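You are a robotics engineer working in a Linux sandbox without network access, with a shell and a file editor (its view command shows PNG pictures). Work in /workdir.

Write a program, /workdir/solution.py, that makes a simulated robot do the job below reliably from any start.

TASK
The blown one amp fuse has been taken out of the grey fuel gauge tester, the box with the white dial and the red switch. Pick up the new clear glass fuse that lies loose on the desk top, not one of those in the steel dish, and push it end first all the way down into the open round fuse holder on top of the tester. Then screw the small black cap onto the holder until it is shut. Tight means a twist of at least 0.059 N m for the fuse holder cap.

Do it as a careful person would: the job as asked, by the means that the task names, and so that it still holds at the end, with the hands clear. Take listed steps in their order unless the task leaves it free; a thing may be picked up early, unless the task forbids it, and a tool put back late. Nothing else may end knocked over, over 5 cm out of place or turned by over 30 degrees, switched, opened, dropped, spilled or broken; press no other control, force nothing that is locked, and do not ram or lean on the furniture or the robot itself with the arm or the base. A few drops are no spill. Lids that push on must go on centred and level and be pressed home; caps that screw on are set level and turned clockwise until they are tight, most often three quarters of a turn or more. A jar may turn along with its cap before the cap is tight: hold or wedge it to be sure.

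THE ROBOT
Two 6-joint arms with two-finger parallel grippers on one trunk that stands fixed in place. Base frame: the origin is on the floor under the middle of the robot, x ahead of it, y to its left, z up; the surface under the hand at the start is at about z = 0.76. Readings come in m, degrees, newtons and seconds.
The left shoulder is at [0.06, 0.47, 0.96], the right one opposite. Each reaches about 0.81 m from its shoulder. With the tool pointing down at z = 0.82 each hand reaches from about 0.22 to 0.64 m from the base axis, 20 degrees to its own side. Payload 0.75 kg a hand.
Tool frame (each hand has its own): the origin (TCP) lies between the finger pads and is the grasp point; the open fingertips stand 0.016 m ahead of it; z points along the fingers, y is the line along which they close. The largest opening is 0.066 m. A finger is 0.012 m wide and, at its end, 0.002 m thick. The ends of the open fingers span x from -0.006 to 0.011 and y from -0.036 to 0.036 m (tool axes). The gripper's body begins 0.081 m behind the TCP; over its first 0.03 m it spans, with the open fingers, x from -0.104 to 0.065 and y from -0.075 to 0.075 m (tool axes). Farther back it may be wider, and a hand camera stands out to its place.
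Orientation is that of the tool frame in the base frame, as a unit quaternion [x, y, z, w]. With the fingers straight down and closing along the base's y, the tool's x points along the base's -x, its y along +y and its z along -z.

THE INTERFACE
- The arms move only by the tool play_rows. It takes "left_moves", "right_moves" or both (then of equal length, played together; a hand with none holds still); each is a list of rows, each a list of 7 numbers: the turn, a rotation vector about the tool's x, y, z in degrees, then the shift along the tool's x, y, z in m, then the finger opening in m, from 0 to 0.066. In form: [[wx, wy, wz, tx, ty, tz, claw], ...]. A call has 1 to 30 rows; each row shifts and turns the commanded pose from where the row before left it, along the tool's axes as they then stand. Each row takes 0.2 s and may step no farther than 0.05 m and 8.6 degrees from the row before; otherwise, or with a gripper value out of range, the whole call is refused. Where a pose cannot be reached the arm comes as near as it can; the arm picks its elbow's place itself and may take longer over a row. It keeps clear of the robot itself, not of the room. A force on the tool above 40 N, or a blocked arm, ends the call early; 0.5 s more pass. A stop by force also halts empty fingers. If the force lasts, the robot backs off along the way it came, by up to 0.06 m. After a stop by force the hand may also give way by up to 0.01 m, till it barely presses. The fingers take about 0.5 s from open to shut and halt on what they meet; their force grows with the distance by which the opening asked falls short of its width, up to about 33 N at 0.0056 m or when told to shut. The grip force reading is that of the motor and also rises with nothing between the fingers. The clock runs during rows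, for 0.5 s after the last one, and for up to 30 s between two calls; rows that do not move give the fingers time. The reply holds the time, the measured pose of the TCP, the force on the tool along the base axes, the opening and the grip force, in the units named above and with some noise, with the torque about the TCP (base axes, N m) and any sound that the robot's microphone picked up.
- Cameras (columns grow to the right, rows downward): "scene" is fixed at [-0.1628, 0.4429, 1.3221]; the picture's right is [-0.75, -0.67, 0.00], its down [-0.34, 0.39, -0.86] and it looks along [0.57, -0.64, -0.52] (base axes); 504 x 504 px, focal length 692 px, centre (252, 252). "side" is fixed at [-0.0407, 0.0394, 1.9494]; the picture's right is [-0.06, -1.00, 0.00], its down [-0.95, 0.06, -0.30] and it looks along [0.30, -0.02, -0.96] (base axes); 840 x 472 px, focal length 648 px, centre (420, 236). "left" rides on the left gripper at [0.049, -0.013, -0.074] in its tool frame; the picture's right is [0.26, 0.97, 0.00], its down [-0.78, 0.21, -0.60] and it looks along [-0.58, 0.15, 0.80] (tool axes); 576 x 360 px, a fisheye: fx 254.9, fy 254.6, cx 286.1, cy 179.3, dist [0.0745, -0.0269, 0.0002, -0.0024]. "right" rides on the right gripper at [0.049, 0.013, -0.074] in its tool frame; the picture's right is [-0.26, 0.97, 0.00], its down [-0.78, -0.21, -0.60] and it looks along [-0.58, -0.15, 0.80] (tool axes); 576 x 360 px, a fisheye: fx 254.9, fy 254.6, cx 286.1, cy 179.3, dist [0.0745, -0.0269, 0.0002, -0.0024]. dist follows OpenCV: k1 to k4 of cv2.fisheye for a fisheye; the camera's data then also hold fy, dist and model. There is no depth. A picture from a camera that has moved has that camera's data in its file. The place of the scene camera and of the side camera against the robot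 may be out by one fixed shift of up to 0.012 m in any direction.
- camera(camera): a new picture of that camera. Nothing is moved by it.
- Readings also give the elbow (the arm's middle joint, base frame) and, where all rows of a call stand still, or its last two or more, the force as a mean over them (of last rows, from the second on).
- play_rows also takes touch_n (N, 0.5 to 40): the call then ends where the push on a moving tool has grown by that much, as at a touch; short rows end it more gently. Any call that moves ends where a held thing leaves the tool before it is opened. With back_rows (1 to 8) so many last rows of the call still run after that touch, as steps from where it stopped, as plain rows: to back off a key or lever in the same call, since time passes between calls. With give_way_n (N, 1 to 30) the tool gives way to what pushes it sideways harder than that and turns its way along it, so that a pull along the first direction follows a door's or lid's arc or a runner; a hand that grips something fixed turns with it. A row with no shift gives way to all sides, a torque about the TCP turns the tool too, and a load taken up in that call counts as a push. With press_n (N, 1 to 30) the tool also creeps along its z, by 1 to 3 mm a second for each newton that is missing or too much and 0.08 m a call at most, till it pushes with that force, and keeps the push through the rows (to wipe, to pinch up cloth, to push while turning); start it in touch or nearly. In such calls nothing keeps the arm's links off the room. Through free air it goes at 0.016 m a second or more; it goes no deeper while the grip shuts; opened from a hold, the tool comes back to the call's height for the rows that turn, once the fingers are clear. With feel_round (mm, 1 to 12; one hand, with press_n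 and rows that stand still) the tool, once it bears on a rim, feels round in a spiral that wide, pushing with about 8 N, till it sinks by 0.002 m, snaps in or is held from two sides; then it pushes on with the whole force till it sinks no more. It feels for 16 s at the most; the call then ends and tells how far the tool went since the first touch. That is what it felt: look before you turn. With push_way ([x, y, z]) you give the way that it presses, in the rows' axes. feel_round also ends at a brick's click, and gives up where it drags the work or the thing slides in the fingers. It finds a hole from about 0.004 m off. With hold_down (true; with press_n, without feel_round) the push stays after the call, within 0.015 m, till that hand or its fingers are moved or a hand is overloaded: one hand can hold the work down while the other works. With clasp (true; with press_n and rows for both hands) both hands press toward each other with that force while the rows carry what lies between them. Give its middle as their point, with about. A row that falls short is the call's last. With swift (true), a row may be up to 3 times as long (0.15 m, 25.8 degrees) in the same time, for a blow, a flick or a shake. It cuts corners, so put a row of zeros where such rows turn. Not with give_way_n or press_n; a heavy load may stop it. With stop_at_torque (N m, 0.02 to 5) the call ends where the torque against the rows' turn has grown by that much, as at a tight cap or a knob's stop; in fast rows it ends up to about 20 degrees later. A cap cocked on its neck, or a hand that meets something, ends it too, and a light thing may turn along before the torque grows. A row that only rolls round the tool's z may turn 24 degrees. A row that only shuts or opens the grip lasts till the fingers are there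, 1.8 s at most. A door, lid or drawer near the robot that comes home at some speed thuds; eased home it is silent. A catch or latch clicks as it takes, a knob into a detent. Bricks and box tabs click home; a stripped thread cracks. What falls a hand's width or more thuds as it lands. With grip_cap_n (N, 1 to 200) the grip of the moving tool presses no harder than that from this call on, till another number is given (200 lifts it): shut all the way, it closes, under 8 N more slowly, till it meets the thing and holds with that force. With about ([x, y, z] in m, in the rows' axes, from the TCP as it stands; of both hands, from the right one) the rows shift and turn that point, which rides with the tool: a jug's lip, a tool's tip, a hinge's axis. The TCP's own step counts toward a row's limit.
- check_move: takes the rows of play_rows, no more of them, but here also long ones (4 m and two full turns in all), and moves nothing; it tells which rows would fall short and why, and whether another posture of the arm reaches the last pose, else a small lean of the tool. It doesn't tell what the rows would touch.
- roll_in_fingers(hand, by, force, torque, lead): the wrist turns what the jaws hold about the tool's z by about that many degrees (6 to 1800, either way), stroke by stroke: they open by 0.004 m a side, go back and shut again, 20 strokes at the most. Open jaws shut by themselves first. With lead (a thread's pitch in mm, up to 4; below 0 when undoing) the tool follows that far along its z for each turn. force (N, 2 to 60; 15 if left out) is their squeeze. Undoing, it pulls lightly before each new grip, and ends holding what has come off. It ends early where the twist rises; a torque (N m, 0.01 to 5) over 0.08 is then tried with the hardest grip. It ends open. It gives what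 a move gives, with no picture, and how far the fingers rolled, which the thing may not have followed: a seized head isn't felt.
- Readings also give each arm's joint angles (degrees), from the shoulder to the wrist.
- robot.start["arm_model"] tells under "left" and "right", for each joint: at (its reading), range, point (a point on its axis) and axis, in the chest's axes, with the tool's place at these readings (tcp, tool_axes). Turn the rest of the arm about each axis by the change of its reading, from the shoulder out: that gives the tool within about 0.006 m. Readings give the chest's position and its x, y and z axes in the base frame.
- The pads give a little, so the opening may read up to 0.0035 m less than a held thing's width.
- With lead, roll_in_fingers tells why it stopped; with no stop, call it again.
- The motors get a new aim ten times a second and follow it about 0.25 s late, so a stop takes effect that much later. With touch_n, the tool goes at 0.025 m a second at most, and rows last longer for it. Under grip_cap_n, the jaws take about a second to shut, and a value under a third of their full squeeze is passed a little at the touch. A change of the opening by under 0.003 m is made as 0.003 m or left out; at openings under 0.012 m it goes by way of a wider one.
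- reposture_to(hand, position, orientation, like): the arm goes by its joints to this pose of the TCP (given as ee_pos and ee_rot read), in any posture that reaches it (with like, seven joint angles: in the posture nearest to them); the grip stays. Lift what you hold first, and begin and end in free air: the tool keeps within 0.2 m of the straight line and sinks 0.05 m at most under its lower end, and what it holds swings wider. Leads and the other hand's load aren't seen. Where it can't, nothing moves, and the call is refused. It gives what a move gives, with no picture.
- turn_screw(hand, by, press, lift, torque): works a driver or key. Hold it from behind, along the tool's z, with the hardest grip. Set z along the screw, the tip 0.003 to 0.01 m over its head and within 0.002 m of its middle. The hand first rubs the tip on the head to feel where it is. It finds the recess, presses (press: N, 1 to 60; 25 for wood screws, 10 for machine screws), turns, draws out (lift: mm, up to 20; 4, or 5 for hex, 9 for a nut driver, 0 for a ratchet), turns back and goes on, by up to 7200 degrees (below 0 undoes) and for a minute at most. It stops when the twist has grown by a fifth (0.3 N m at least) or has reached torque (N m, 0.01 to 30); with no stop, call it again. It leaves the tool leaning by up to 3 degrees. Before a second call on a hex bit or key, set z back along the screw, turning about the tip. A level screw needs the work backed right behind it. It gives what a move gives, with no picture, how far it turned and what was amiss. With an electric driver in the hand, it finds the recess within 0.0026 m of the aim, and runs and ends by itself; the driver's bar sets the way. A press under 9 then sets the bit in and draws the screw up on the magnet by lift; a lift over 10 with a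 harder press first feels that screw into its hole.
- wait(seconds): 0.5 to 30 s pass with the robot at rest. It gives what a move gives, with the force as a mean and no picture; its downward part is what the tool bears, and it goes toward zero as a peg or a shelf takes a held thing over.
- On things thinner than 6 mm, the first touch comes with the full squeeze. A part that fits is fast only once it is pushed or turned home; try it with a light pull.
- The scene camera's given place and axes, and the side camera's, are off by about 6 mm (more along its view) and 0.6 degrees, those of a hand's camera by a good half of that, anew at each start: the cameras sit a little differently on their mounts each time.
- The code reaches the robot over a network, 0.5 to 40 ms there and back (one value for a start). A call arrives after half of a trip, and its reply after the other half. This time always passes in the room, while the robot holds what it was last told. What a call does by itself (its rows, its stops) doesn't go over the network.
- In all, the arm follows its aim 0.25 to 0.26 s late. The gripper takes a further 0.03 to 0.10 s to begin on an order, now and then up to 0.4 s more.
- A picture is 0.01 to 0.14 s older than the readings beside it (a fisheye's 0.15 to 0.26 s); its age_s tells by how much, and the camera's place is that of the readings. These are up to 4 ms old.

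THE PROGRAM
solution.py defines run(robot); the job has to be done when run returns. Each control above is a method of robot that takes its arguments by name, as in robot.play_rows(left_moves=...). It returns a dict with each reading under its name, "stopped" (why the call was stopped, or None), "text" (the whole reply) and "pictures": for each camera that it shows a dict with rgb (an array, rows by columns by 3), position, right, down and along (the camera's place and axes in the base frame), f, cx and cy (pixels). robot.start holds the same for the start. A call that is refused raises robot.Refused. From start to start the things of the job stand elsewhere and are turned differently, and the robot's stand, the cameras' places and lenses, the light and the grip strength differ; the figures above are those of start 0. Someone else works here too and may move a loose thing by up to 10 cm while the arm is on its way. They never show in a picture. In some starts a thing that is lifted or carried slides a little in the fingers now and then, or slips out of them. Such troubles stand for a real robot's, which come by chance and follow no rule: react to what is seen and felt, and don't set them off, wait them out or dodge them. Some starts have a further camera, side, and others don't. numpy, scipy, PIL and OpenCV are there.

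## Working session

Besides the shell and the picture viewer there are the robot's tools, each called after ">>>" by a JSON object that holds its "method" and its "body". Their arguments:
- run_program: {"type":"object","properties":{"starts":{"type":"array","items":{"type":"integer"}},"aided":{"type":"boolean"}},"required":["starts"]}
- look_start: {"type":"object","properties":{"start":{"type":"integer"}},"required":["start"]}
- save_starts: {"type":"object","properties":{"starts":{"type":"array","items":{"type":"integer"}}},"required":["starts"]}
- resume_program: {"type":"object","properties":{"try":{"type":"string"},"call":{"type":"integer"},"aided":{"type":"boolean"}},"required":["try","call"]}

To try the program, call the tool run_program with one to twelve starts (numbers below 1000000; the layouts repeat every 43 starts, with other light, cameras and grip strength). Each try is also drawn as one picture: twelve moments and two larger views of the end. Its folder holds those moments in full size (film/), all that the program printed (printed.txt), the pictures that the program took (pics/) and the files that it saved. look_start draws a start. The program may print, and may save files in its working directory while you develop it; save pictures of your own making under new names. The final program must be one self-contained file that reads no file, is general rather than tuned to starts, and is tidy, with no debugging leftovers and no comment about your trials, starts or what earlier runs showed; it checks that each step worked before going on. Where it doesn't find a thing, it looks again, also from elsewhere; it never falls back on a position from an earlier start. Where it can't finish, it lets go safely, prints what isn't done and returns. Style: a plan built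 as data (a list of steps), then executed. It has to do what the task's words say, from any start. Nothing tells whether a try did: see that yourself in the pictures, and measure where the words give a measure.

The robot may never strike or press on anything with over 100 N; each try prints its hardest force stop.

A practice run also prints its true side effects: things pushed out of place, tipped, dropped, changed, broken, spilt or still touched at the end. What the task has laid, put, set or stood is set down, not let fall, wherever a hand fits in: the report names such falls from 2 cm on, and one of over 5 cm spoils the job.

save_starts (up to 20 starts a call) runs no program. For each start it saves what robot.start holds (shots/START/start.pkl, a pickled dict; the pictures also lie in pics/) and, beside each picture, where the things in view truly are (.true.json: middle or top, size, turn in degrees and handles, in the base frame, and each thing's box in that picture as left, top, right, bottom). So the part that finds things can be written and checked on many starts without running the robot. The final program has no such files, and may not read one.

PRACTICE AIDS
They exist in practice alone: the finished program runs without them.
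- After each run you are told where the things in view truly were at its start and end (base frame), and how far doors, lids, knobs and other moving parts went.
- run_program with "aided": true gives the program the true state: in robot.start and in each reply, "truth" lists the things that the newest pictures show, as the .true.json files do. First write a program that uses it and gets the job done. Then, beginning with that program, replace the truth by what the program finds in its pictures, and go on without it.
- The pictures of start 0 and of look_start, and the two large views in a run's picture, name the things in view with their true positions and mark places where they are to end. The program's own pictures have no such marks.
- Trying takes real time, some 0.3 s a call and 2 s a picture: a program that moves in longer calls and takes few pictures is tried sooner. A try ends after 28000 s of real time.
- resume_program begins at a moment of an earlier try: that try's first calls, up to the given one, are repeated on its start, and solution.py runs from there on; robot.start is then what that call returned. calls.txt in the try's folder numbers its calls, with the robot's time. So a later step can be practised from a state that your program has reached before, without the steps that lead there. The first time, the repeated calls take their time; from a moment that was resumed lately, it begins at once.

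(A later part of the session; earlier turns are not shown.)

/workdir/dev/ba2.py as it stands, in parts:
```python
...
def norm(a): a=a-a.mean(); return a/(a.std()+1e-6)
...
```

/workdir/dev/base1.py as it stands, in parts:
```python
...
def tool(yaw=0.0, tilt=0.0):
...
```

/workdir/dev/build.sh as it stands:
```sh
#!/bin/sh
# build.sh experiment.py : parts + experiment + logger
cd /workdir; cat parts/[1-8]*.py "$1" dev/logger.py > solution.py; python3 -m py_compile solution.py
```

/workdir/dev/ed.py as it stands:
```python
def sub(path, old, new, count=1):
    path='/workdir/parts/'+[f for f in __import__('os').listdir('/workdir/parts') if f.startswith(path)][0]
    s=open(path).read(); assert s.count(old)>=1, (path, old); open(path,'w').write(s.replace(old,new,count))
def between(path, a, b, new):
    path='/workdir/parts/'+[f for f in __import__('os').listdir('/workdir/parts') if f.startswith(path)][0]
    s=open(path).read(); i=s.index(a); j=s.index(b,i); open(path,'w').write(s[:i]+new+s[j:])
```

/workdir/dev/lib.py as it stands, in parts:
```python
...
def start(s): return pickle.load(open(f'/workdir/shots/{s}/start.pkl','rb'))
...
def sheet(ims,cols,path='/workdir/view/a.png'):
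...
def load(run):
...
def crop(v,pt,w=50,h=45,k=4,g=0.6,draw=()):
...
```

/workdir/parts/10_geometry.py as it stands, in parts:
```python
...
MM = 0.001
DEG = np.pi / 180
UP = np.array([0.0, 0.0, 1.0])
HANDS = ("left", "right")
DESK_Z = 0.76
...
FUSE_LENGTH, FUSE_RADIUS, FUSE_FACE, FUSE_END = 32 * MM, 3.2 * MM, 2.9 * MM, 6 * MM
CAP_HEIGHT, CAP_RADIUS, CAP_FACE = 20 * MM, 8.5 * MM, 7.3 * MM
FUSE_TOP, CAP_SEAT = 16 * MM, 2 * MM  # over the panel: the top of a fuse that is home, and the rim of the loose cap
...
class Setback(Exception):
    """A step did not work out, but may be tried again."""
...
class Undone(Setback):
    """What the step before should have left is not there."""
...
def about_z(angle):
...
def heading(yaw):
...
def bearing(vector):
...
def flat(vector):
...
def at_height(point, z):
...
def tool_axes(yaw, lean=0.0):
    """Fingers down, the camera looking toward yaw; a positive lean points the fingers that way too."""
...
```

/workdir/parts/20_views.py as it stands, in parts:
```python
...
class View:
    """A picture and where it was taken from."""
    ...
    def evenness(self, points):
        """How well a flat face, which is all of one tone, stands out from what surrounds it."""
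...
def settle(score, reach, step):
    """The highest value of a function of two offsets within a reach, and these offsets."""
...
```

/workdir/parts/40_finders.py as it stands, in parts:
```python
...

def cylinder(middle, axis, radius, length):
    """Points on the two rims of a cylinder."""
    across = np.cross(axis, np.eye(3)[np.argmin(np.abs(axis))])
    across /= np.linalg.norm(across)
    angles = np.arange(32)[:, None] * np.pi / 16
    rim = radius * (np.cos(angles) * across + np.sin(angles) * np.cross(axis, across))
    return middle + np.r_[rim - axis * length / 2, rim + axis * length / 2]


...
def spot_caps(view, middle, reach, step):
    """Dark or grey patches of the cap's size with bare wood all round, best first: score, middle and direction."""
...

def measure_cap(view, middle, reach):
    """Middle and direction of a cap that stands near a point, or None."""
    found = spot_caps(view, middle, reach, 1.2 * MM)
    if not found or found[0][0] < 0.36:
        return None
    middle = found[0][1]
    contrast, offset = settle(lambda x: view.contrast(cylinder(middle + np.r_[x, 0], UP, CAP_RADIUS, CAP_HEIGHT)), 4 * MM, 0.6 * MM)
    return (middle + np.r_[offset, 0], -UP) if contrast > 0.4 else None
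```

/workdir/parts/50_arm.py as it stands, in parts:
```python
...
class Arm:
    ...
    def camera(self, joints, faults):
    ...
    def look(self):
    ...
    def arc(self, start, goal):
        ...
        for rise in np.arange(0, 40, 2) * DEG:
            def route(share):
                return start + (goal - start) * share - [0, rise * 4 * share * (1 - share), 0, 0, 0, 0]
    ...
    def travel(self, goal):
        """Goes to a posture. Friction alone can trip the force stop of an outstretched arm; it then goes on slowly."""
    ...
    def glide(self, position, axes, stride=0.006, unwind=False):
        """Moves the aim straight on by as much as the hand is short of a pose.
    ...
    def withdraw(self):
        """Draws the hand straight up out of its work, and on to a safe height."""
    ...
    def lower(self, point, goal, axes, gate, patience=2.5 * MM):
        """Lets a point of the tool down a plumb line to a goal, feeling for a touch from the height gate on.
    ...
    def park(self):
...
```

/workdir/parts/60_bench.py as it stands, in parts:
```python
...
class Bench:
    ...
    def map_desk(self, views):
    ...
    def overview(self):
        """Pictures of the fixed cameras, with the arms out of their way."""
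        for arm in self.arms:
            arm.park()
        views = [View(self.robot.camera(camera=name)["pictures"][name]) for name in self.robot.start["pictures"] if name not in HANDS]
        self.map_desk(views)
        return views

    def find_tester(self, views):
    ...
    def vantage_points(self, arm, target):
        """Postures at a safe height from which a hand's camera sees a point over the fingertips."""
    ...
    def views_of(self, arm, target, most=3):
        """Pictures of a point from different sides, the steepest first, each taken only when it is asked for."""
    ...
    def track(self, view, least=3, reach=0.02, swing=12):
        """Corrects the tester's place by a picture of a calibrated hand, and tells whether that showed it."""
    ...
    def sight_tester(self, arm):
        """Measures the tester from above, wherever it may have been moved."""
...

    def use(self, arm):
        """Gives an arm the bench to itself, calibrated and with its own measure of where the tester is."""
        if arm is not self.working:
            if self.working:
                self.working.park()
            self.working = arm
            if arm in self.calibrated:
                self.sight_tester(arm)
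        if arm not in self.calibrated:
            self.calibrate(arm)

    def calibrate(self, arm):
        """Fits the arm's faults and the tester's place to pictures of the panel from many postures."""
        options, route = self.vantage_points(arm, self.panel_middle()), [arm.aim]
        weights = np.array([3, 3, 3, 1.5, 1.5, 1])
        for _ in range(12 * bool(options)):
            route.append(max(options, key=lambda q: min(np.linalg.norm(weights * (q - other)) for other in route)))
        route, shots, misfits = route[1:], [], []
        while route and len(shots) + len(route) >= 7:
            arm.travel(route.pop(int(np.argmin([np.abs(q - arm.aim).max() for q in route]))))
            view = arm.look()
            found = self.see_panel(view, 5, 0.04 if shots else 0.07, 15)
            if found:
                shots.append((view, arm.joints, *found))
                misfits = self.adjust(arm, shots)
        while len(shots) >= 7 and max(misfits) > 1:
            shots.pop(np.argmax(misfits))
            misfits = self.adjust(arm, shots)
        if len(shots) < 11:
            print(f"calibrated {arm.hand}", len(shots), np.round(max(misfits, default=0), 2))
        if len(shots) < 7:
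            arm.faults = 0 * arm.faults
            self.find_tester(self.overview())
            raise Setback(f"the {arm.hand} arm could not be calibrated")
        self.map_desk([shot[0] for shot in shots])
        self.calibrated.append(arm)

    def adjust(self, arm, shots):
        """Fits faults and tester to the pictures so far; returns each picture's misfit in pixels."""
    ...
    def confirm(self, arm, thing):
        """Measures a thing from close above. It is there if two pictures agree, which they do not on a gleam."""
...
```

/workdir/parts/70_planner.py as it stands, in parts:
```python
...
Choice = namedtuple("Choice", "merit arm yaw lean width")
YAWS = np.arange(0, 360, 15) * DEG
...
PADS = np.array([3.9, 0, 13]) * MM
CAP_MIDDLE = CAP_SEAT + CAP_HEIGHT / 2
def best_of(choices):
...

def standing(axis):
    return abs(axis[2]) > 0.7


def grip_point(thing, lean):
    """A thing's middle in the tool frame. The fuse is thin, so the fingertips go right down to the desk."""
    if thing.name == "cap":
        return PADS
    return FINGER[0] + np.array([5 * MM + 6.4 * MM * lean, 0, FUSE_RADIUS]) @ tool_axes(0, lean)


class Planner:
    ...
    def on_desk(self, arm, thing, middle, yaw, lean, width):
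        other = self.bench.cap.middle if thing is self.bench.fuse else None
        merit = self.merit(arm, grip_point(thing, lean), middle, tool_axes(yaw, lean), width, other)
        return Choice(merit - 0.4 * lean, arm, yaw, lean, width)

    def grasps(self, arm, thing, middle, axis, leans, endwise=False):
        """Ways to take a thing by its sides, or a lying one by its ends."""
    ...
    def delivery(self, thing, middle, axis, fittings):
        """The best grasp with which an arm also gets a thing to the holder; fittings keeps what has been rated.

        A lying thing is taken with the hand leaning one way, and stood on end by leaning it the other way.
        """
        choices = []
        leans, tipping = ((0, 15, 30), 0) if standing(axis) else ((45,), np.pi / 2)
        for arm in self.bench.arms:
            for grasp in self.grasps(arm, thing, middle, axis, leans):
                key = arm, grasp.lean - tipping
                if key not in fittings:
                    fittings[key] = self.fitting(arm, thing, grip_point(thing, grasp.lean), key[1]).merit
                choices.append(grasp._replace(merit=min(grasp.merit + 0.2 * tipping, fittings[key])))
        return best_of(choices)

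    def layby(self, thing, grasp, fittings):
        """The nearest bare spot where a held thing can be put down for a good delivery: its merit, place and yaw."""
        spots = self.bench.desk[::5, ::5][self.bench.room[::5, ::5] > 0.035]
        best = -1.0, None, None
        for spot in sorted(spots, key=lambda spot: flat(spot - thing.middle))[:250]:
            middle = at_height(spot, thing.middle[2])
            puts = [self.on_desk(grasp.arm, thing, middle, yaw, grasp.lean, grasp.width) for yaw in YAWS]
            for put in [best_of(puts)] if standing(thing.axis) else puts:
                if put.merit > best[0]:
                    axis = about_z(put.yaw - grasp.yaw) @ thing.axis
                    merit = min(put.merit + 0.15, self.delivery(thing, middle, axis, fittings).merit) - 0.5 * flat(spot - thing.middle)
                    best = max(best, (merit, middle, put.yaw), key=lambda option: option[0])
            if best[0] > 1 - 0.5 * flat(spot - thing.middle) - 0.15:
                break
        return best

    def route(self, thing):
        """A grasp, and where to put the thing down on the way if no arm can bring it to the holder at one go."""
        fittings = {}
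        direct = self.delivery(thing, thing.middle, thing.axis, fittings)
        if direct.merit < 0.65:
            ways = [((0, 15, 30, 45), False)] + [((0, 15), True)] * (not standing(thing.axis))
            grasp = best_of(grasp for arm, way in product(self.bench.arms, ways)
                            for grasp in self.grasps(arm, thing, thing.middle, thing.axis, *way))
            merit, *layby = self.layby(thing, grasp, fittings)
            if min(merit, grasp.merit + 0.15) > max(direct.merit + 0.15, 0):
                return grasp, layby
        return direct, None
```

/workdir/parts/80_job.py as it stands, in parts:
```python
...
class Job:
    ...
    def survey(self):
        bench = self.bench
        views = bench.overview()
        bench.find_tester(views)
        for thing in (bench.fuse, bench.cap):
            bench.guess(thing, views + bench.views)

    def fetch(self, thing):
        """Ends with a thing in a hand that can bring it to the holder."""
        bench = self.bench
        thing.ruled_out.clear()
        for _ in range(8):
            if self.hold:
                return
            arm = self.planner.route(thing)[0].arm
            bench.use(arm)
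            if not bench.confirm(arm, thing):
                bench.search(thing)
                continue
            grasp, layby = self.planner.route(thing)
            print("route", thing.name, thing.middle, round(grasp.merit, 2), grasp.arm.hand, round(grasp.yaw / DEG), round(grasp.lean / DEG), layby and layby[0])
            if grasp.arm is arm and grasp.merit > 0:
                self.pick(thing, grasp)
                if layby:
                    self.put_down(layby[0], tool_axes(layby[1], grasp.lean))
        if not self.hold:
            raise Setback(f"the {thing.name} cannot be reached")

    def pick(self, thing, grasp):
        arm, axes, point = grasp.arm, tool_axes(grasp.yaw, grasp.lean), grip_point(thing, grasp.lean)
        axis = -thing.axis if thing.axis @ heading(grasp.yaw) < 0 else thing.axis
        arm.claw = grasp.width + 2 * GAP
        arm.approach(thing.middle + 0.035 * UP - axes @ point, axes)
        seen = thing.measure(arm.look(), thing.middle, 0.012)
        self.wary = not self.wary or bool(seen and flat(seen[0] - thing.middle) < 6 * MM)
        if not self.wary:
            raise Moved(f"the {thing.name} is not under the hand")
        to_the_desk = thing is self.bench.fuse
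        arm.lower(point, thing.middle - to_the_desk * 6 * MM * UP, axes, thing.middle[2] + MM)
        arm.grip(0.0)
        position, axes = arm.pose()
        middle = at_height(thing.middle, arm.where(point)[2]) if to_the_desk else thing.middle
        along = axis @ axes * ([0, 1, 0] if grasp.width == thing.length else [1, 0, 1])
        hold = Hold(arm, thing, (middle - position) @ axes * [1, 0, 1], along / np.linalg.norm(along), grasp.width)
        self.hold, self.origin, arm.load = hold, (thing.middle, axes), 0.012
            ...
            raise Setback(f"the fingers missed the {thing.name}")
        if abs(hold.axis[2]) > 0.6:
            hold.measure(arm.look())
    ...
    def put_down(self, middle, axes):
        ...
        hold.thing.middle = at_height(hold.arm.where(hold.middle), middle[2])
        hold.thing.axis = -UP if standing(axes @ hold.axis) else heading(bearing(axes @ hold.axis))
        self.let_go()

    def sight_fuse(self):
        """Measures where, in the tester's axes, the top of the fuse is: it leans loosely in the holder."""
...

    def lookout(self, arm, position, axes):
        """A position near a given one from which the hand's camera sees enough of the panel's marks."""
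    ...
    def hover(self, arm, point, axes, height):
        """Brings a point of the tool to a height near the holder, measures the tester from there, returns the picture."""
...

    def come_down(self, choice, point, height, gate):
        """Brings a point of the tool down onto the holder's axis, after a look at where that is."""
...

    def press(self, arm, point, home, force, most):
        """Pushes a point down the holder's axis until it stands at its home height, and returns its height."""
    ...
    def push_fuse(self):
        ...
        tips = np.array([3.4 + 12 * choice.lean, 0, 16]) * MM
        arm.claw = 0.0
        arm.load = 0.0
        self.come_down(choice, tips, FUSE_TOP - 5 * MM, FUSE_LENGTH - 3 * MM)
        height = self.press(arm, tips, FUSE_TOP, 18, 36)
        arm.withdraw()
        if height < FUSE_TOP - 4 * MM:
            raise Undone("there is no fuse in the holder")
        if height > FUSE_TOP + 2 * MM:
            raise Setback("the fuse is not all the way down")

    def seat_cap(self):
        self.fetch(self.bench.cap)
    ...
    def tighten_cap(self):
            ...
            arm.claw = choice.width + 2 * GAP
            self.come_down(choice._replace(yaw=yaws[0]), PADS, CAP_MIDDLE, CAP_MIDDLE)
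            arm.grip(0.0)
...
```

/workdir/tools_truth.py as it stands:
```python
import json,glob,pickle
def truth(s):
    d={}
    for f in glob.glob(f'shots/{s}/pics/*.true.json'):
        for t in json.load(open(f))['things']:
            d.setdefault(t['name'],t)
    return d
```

View /workdir/view/a.png

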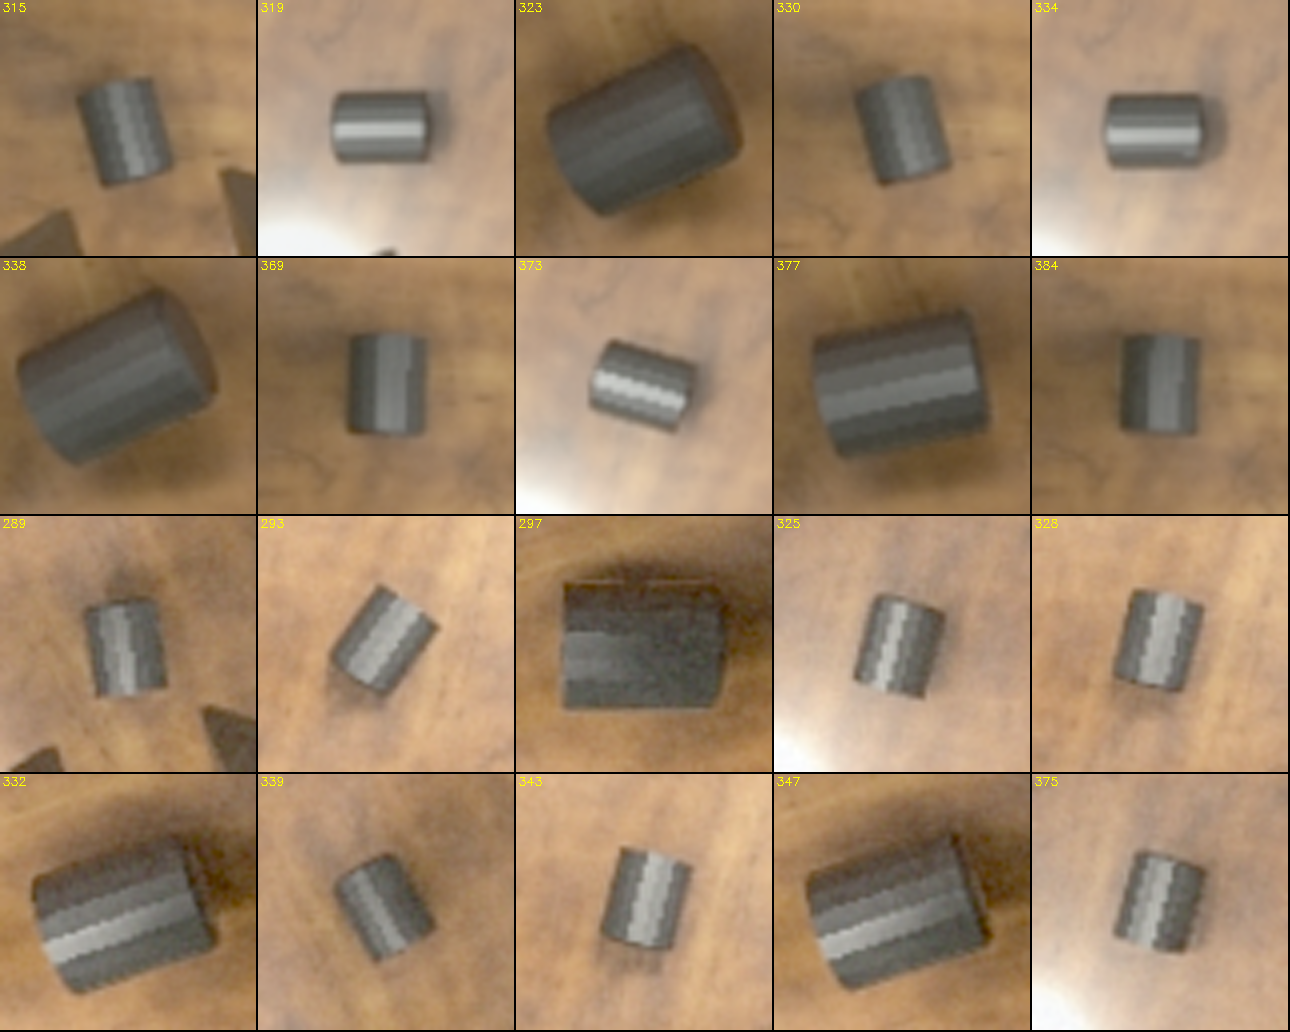

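```bash
cd /workdir && python3 - <<'E'
exec(open('dev/ed.py').read())
between('40','''    middle = found[0][1]
    contrast, offset''','\n\n\n',''' 
''') if False else None
s=open('parts/40_finders.py').read(); i=s.index('def measure_cap')
s=s[:i]+'''def measure_cap(view, middle, reach):
    """Middle and direction of a cap that stands or lies near a point, or None."""
    found = spot_caps(view, middle, reach, 1.2 * MM)
    if not found or found[0][0] < 0.36:
        return None
    fits = []
    for axis in [-UP] + [heading(yaw) for yaw in np.arange(0, 180, 10) * DEG]:
        middle = at_height(found[0][1], DESK_Z + (CAP_HEIGHT / 2 if standing(axis) else CAP_RADIUS))
        body = cylinder(middle, axis, CAP_RADIUS, CAP_HEIGHT)
        contrast, offset = settle(lambda x: view.contrast(body + np.r_[x, 0]), 4 * MM, (0.6 if standing(axis) else 1) * MM)
        fits.append((contrast + 0.03 * standing(axis), middle + np.r_[offset, 0], axis))
    contrast, middle, axis = max(fits, key=lambda item: item[0])
    return (middle, axis) if contrast > 0.43 else None


'''
open('parts/40_finders.py','w').write(s)
sub('70','''def standing(axis):
    return abs(axis[2]) > 0.7


''','')
sub('40','''def cylinder(''','''def standing(axis):
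    return abs(axis[2]) > 0.7


def at_rest(axis):
    """The direction in which a thing ends up when it is let go on the desk."""
    return np.sign(axis[2]) * UP if standing(axis) else heading(bearing(axis))


def cylinder(''')
sub('70','merit - 0.4 * lean, arm','merit - 0.4 * abs(lean), arm')
sub('70','''                choices.append(grasp._replace(merit=min(grasp.merit + 0.2 * tipping, fittings[key])))
''','''                backward = thing is self.bench.cap and axis @ tool_axes(grasp.yaw, grasp.lean)[:, 2] < 0
                choices.append(grasp._replace(merit=min(grasp.merit + 0.2 * tipping, fittings[key]) - 2 * backward))
''')
between('70','    def layby(','\n\n\n' if False else '    def route(','''    def layby(self, thing, grasp, tipping, fittings):
        """The nearest bare spot where a held thing can be put down for a good delivery: merit, place and tool axes."""
        spots = self.bench.desk[::5, ::5][self.bench.room[::5, ::5] > 0.035]
        best, held = (-1.0, None, None), thing.axis @ tool_axes(grasp.yaw, grasp.lean)
        for spot in sorted(spots, key=lambda spot: flat(spot - thing.middle))[:250]:
            middle = at_height(spot, DESK_Z + thing.radius if tipping else thing.middle[2])
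            puts = [self.on_desk(grasp.arm, thing, middle, yaw, grasp.lean + tipping, grasp.width) for yaw in YAWS]
            for put in [best_of(puts)] if standing(thing.axis) and not tipping else puts:
                if put.merit > best[0]:
                    axes = tool_axes(put.yaw, put.lean)
                    merit = min(put.merit + 0.15, self.delivery(thing, middle, at_rest(axes @ held), fittings).merit)
                    best = max(best, (merit - 0.5 * flat(spot - thing.middle), middle, axes), key=lambda option: option[0])
            if best[0] > 1 - 0.5 * flat(spot - thing.middle) - 0.15:
                break
        return best

''')
sub('70','''        """A grasp, and where to put the thing down on the way if no arm can bring it to the holder at one go."""''','''        """A grasp, and where to put the thing down on the way if no arm can bring it to the holder at one go.

        A cap that stands on its head is put down on its side.
        """''')
sub('70','''            ways = [((0, 15, 30, 45), False)] + [((0, 15), True)] * (not standing(thing.axis))
''','''            inverted = thing.axis[2] > 0.7
            ways = [((-30,) if inverted else (0, 15, 30, 45), False)] + [((0, 15), True)] * (not standing(thing.axis))
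''')
sub('70','self.layby(thing, grasp, fittings)','self.layby(thing, grasp, inverted * 80 * DEG, fittings)')
sub('80','self.put_down(layby[0], tool_axes(layby[1], grasp.lean))','self.put_down(*layby)')
sub('80','''        axis = -thing.axis if thing.axis @ heading(grasp.yaw) < 0 else thing.axis
''','''        is_fuse = thing is self.bench.fuse
        axis = -thing.axis if is_fuse and thing.axis @ heading(grasp.yaw) < 0 else thing.axis
''')
sub('80','''        to_the_desk = thing is self.bench.fuse
''','')
sub('80','to_the_desk','is_fuse',9)
sub('80','if abs(hold.axis[2]) > 0.6:','if hold.axis[2] > 0.6:')
sub('80','-UP if standing(axes @ hold.axis) else heading(bearing(axes @ hold.axis))','at_rest(axes @ hold.axis)')
# frames
between('60','    def use(self, arm):','    def calibrate','''    def use(self, arm):
        """Gives an arm the bench to itself, calibrated. Each arm has its own measure of where things are."""
        if arm is self.working and arm in self.calibrated:
            return
        if self.working not in (None, arm):
            self.working.park()
        self.working, before, views = arm, self.holder, []
        if arm in self.calibrated:
            self.sight_tester(arm)
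        else:
            views = self.calibrate(arm)
        shift = at_height(self.holder - before, 0) * (flat(self.holder - before) < 0.05)
        self.desk, self.fuse.middle, self.cap.middle = (place + shift for place in (self.desk, self.fuse.middle, self.cap.middle))
        self.map_desk(views)

''')
sub('60','''        self.map_desk([shot[0] for shot in shots])
        self.calibrated.append(arm)
''','''        self.calibrated.append(arm)
        return [shot[0] for shot in shots]
''')
sub('60','from many postures."""','from many postures; returns the pictures."""')
sub('60','''        views = [View(self.robot.camera(camera=name)["pictures"][name]) for name in self.robot.start["pictures"] if name not in HANDS]
        self.map_desk(views)
        return views
''','''        return [View(self.robot.camera(camera=name)["pictures"][name]) for name in self.robot.start["pictures"] if name not in HANDS]
''')
sub('80','''        bench.find_tester(views)
''','''        bench.map_desk(views)
        bench.find_tester(views)
''')
# push
between('80','    def sight_fuse(self):','    def lookout','''    def sight_fuse(self, height=FUSE_TOP):
        """Looks where the top of the fuse is, which leans loosely in the holder, and tells whether it was seen."""
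        bench, self.fuse_top = self.bench, height * UP
        for view in bench.views_of(bench.working, bench.holder):
            if bench.track(view, 3, 0.05, 20):
                def score(offset):
                    face = cylinder(bench.holder + np.r_[offset, height], UP, FUSE_FACE, 0)
                    return (view.contrast(face) + view.evenness(face)) / 2

                contrast, offset = settle(score, 0.32 * height, 0.5 * MM)
                print("fuse top", round(contrast, 2), (offset / MM).round(1))
                if contrast > 0.6:
                    self.fuse_top = np.r_[offset, height] @ about_z(bench.yaw)
                    return True
        return False

''')
between('80','    def come_down(','    def press(','''    def come_down(self, choice, point, goal, gate):
        """Brings a point of the tool down to a goal, which is given in the tester's axes, after a look at the tester."""
        bench, arm, axes = self.bench, choice.arm, tool_axes(choice.yaw, choice.lean)
        self.hover(arm, point, axes, gate + 0.04)
        goal, gate = bench.holder + about_z(bench.yaw) @ goal, bench.holder[2] + gate
        arm.glide(at_height(goal, gate + 0.035) - axes @ point, axes, 0.015)
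        arm.lower(point, goal, axes, gate)

''')
between('80','''        arm.claw = 0.0
        arm.load = 0.0
        self.come_down(choice, tips''','    def seat_cap','''        arm.claw = 0.0
        seen = self.sight_fuse(FUSE_TOP + 4 * MM)
        self.come_down(choice, tips, at_height(self.fuse_top, FUSE_TOP - 5 * MM), FUSE_LENGTH - 3 * MM)
        height = self.press(arm, tips, FUSE_TOP, 18, 36)
        arm.withdraw()
        if height < FUSE_TOP - 4 * MM and not seen:
            raise Undone("there is no fuse in the holder")
        if abs(height - FUSE_TOP + MM) > 3 * MM:
            raise Setback("the fuse is not all the way down")

''')
sub('80','PADS, CAP_MIDDLE, CAP_MIDDLE)','PADS, CAP_MIDDLE * UP, CAP_MIDDLE)')
E
cat > dev/exp.py <<'E'


def run(robot):
    job=Job(robot); b=job.bench; job.survey(); cap=b.cap
    def around(arm):
        for v in b.views_of(arm,cap.middle,2): print(measure_cap(v,cap.middle,0.04))
        opts=b.vantage_points(arm,cap.middle)
        ways=[heading(bearing(cap.axis)+k*np.pi) for k in (0,1)]
        for w in ways:
            q=max(opts,key=lambda q:(lambda r:r@w/np.linalg.norm(r))(cap.middle-arm.camera(q,arm.faults)[0]))
            arm.travel(q); print(measure_cap(arm.look(),cap.middle,0.04))
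    arm=job.planner.route(cap)[0].arm; b.use(arm); b.confirm(arm,cap); cap.axis=UP
    grasp,layby=job.planner.route(cap); print(grasp,layby)
    b.use(grasp.arm); arm=grasp.arm; b.confirm(arm,cap); cap.axis=UP
    job.wary=False; job.pick(cap,grasp); job.put_down(*layby); print(cap.middle,cap.axis)
    b.confirm(arm,cap); around(arm); print(cap.middle,cap.axis)
    for g in job.planner.grasps(arm,cap,cap.middle,cap.axis,(45,)):
        print(g)
        if g.merit>0.1:
            b.confirm(arm,cap); job.wary=False; job.pick(cap,g); job.put_down(*job.origin)
    # stand it on its head
    b.confirm(arm,cap); true=at_rest(layby[1]@(-UP@tool_axes(grasp.yaw,grasp.lean))); true=cap.axis*np.sign(true@cap.axis)
    g=Choice(1,arm,bearing(true),50*DEG,2*CAP_RADIUS); g=g._replace(yaw=g.yaw+np.pi)
    m=job.planner.on_desk(arm,cap,cap.middle,g.yaw,g.lean,g.width); print(m)
    if m.merit>0:
        job.wary=False; job.pick(cap,g)
        put=best_of(job.planner.on_desk(arm,cap,cap.middle,y,-33*DEG,g.width) for y in YAWS)
        job.put_down(at_height(cap.middle,0.77),tool_axes(put.yaw,put.lean)); cap.axis=heading(0); around(arm)
E
dev/build.sh dev/exp.py
```

```text
(no output)
```

>>> {"method": "run_program", "body": {"starts": [45,47], "aided": true}}

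```text
start 45: the program ran to its end; ended at 373 s after 312 calls; force stops 0; side effects: none; picture: runs/028_start45/film.png
truly, at the start (base frame, m): one amp fuse middle [0.37, -0.11, 0.763], turned -90.0 degrees; tester fuse holder top [0.321, 0.052, 0.794], turned 180.0 degrees; fuel gauge tester middle [0.373, 0.024, 0.795], turned 180.0 degrees; tester switch middle [0.362, 0.052, 0.814], turned to -10.0 degrees (shut -10.0, open 10.0); fuel gauge needle middle [0.421, 0.034, 0.812], turned to -0.0 degrees (shut 0.0, open 100.0); tester battery middle [0.418, -0.019, 0.796], turned 180.0 degrees; fuse holder cap middle [0.44, -0.13, 0.77], turned -90.0 degrees; test probe middle [0.514, 0.212, 0.768], turned 108.0 degrees; test probe middle [0.539, 0.203, 0.768], turned 104.0 degrees
truly, at the end (base frame, m): 
truly, parts that move: tester switch turns from -10 (shut) to 10 (open) degrees: -10 at the start, -10 to -10 on the way, -10 at the end; fuel gauge needle turns from 0 (shut) to 100 (open) degrees: -0 at the start, -0 to -0 on the way, -0 at the end; multimeter dial turns from 0 (shut) to 135 (open) degrees: 0 at the start, 0 to 0 on the way, 0 at the end; soldering iron power key slides from 0 (shut) to 1 (open) mm: -0 at the start, -0 to -0 on the way, -0 at the end; monitor power key slides from 0 (shut) to 1 (open) mm: -0 at the start, -0 to -0 on the way, -0 at the end
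Choice(merit=np.float64(0.7778644884902741), arm=<<run_path>.Arm object at 0x7f2e43e54550>, yaw=np.float64(2.6179938779914944), lean=-0.5235987755982988, width=0.017) [array([ 0.333 , -0.1951,  0.7685]), array([[-0.3214,  0.866 ,  0.383 ],
       [ 0.5567,  0.5   , -0.6634],
       [-0.766 ,  0.    , -0.6428]])]
[ 0.333  -0.1944  0.7685] [-0.5    0.866  0.   ]
(array([ 0.3315, -0.1961,  0.7685]), array([-0.5  ,  0.866,  0.   ]))
(array([ 0.3317, -0.1958,  0.7685]), array([-0.5  ,  0.866,  0.   ]))
(array([ 0.333 , -0.1982,  0.77  ]), array([-0., -0., -1.]))
(array([ 0.3302, -0.1945,  0.77  ]), array([-0., -0., -1.]))
[ 0.3315 -0.1963  0.7685] [-0.5    0.866  0.   ]
Choice(merit=np.float64(0.6328121916064394), arm=<<run_path>.Arm object at 0x7f2e43e54550>, yaw=np.float64(2.0943951023931953), lean=0.7853981633974483, width=0.017)
held 0.49 [ 5.6 -0.2 14. ]
Choice(merit=np.float64(0.673181819896234), arm=<<run_path>.Arm object at 0x7f2e43e54550>, yaw=np.float64(5.235987755982988), lean=0.7853981633974483, width=0.017)
Choice(merit=np.float64(0.592886540913496), arm=<<run_path>.Arm object at 0x7f2e43e54550>, yaw=np.float64(2.0943951023931953), lean=0.8726646259971648, width=0.017)
held 0.51 [ 4.2 -0.9 13.1]
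(array([ 0.3369, -0.1922,  0.77  ]), array([-0., -0., -1.]))
(array([ 0.3372, -0.192 ,  0.77  ]), array([-0., -0., -1.]))
(array([ 0.3367, -0.1925,  0.77  ]), array([-0., -0., -1.]))
(array([ 0.3369, -0.192 ,  0.77  ]), array([-0., -0., -1.]))

start 47: the program ran to its end; ended at 244 s after 198 calls; force stops 0; side effects: none; picture: runs/028_start47/film.png
truly, at the start (base frame, m): one amp fuse middle [0.37, -0.11, 0.763], turned -90.0 degrees; tester fuse holder top [0.338, 0.018, 0.794], turned -101.0 degrees; fuel gauge tester middle [0.376, 0.064, 0.795], turned -101.0 degrees; fuse holder cap middle [0.44, -0.13, 0.77], turned -90.0 degrees; tester switch middle [0.346, 0.058, 0.814], turned to -10.0 degrees (shut -10.0, open 10.0); fuel gauge needle middle [0.375, 0.113, 0.812], turned to -0.0 degrees (shut 0.0, open 100.0); tester battery middle [0.427, 0.1, 0.796], turned -101.0 degrees; smoked five amp fuse middle [0.61, -0.138, 0.767], turned -90.0 degrees; five amp fuse middle [0.61, -0.114, 0.767], turned -85.0 degrees; fuse dish middle [0.61, -0.115, 0.77], turned -90.0 degrees; fifteen amp fuse middle [0.614, -0.126, 0.767], turned -95.0 degrees; smoked one amp fuse middle [0.635, -0.12, 0.767], turned 0.0 degrees; soldering iron middle [0.721, -0.28, 0.8], turned 0.0 degrees; monitor power key middle [0.74, -0.087, 0.842], slid to -0.0 (shut 0.0, open 0.001); test probe middle [0.514, 0.212, 0.768], turned 108.0 degrees; test probe middle [0.539, 0.203, 0.768], turned 104.0 degrees
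truly, at the end (base frame, m): one amp fuse middle [0.37, -0.11, 0.763], turned -90.0 degrees; tester fuse holder top [0.338, 0.018, 0.794], turned -101.0 degrees; fuel gauge tester middle [0.376, 0.064, 0.795], turned -101.0 degrees; fuse holder cap middle [0.317, -0.117, 0.768], turned -180.0 degrees; tester switch middle [0.346, 0.058, 0.814], turned to -10.0 degrees (shut -10.0, open 10.0); fuel gauge needle middle [0.375, 0.113, 0.812], turned to -0.0 degrees (shut 0.0, open 100.0); tester battery middle [0.427, 0.1, 0.796], turned -101.0 degrees; five amp fuse middle [0.61, -0.114, 0.767], turned -85.0 degrees; fuse dish middle [0.61, -0.115, 0.77], turned -90.0 degrees; smoked five amp fuse middle [0.61, -0.138, 0.767], turned -90.0 degrees; fifteen amp fuse middle [0.614, -0.126, 0.767], turned -95.0 degrees; smoked one amp fuse middle [0.635, -0.12, 0.767], turned 0.0 degrees; test probe middle [0.514, 0.212, 0.768], turned 108.0 degrees; test probe middle [0.539, 0.203, 0.768], turned 104.0 degrees; monitor power key middle [0.74, -0.087, 0.842], slid to -0.0 (shut 0.0, open 0.001); soldering iron middle [0.721, -0.28, 0.8], turned 0.0 degrees
truly, parts that move: tester switch turns from -10 (shut) to 10 (open) degrees: -10 at the start, -10 to -10 on the way, -10 at the end; fuel gauge needle turns from 0 (shut) to 100 (open) degrees: -0 at the start, -0 to -0 on the way, -0 at the end; monitor power key slides from 0 (shut) to 1 (open) mm: -0 at the start, -0 to -0 on the way, -0 at the end; multimeter dial turns from 0 (shut) to 135 (open) degrees: 0 at the start, 0 to 0 on the way, 0 at the end; monitor screen turns from -4 (shut) to 14 (open) degrees: 0 at the start, 0 to 0 on the way, 0 at the end; soldering iron power key slides from 0 (shut) to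 1 (open) mm: -0 at the start, -0 to -0 on the way, -0 at the end
Choice(merit=np.float64(0.7740756549571047), arm=<<run_path>.Arm object at 0x7f8880254550>, yaw=np.float64(2.6179938779914944), lean=-0.5235987755982988, width=0.017) [array([ 0.3131, -0.1164,  0.7685]), array([[-0.    , -1.    ,  0.    ],
       [-0.6428,  0.    ,  0.766 ],
       [-0.766 ,  0.    , -0.6428]])]
[ 0.3146 -0.1157  0.7685] [-0. -1.  0.]
(array([ 0.3167, -0.115 ,  0.7685]), array([0., 1., 0.]))
(array([ 0.3164, -0.1148,  0.7685]), array([0., 1., 0.]))
(array([ 0.317 , -0.1169,  0.77  ]), array([-0., -0., -1.]))
(array([ 0.3164, -0.1123,  0.77  ]), array([-0., -0., -1.]))
[ 0.3162 -0.115   0.7685] [0. 1. 0.]
Choice(merit=np.float64(0.5635570254264424), arm=<<run_path>.Arm object at 0x7f8880254550>, yaw=np.float64(1.5707963267948966), lean=0.7853981633974483, width=0.017)
held 0.71 [ 5.1 -0.1 13.8]
Choice(merit=np.float64(0.021197459511214545), arm=<<run_path>.Arm object at 0x7f8880254550>, yaw=np.float64(4.71238898038469), lean=0.7853981633974483, width=0.017)
Choice(merit=np.float64(-0.21942831159097542), arm=<<run_path>.Arm object at 0x7f8880254550>, yaw=np.float64(4.71238898038469), lean=0.8726646259971648, width=0.017)
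```

```bash
cd /workdir && python3 - <<'E'
exec(open('/workdir/dev/lib.py').read())
ims=[]
for run in ('028_start45','028_start47'):
    D,V,A=load(run)
    for v in V:
        t=v.truth.get('fuse holder cap')
        if v.cam in HANDS and t and t['tilt']>80 and ('around' in v.who or 'pick' in v.who):
            s=spot_caps(v,np.array(t['centre']),0.03,1.2*MM); c=s[0][1] if s and v.opening>0.02 else v.tool[0]+v.tool[1]@PADS
            print(run,v.n,v.who[1:3],t['centre'],t['yaw'],t['tilt'],[round(float(x[0]),2) for x in s])
            d=np.linalg.norm(c-v.position); w=int(round(4.2/d)); im=crop(v,c,w,w,4,0.45); ims.append(cv2.resize(im,(210,210)))
sheet(ims,6)
E
```

```text
028_start45 113 ['views_of', 'around'] [0.326, -0.192, 0.768] 30.0 90 [0.67, 0.16]
028_start45 116 ['views_of', 'around'] [0.326, -0.192, 0.768] 30.0 90 [0.4]
028_start45 119 ['around', 'run'] [0.326, -0.192, 0.768] 30.0 90 [0.71, 0.48]
028_start45 122 ['around', 'run'] [0.326, -0.192, 0.768] 30.0 90 [0.68, 0.44]
028_start45 132 ['pick', 'run'] [0.326, -0.192, 0.768] 30.0 90 [0.63, 0.54]
028_start45 152 ['pick', 'run'] [0.327, -0.192, 0.768] 30.0 90 [0.15]
028_start45 193 ['pick', 'run'] [0.328, -0.192, 0.768] 31.0 90 [0.66, 0.37]
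028_start45 250 ['pick', 'run'] [0.329, -0.19, 0.768] 31.0 88 [0.65, 0.54]
028_start45 271 ['pick', 'run'] [0.33, -0.189, 0.768] 32.0 88 []
028_start47 120 ['views_of', 'around'] [0.316, -0.118, 0.768] -180.0 90 [0.68]
028_start47 123 ['views_of', 'around'] [0.316, -0.118, 0.768] -180.0 90 [0.43]
028_start47 126 ['around', 'run'] [0.316, -0.118, 0.768] -180.0 90 [0.75, 0.46]
028_start47 129 ['around', 'run'] [0.316, -0.118, 0.768] -180.0 90 [0.79, 0.66]
028_start47 139 ['pick', 'run'] [0.316, -0.118, 0.768] -180.0 90 [0.65, 0.57]
028_start47 158 ['pick', 'run'] [0.317, -0.117, 0.768] -180.0 90 []
```

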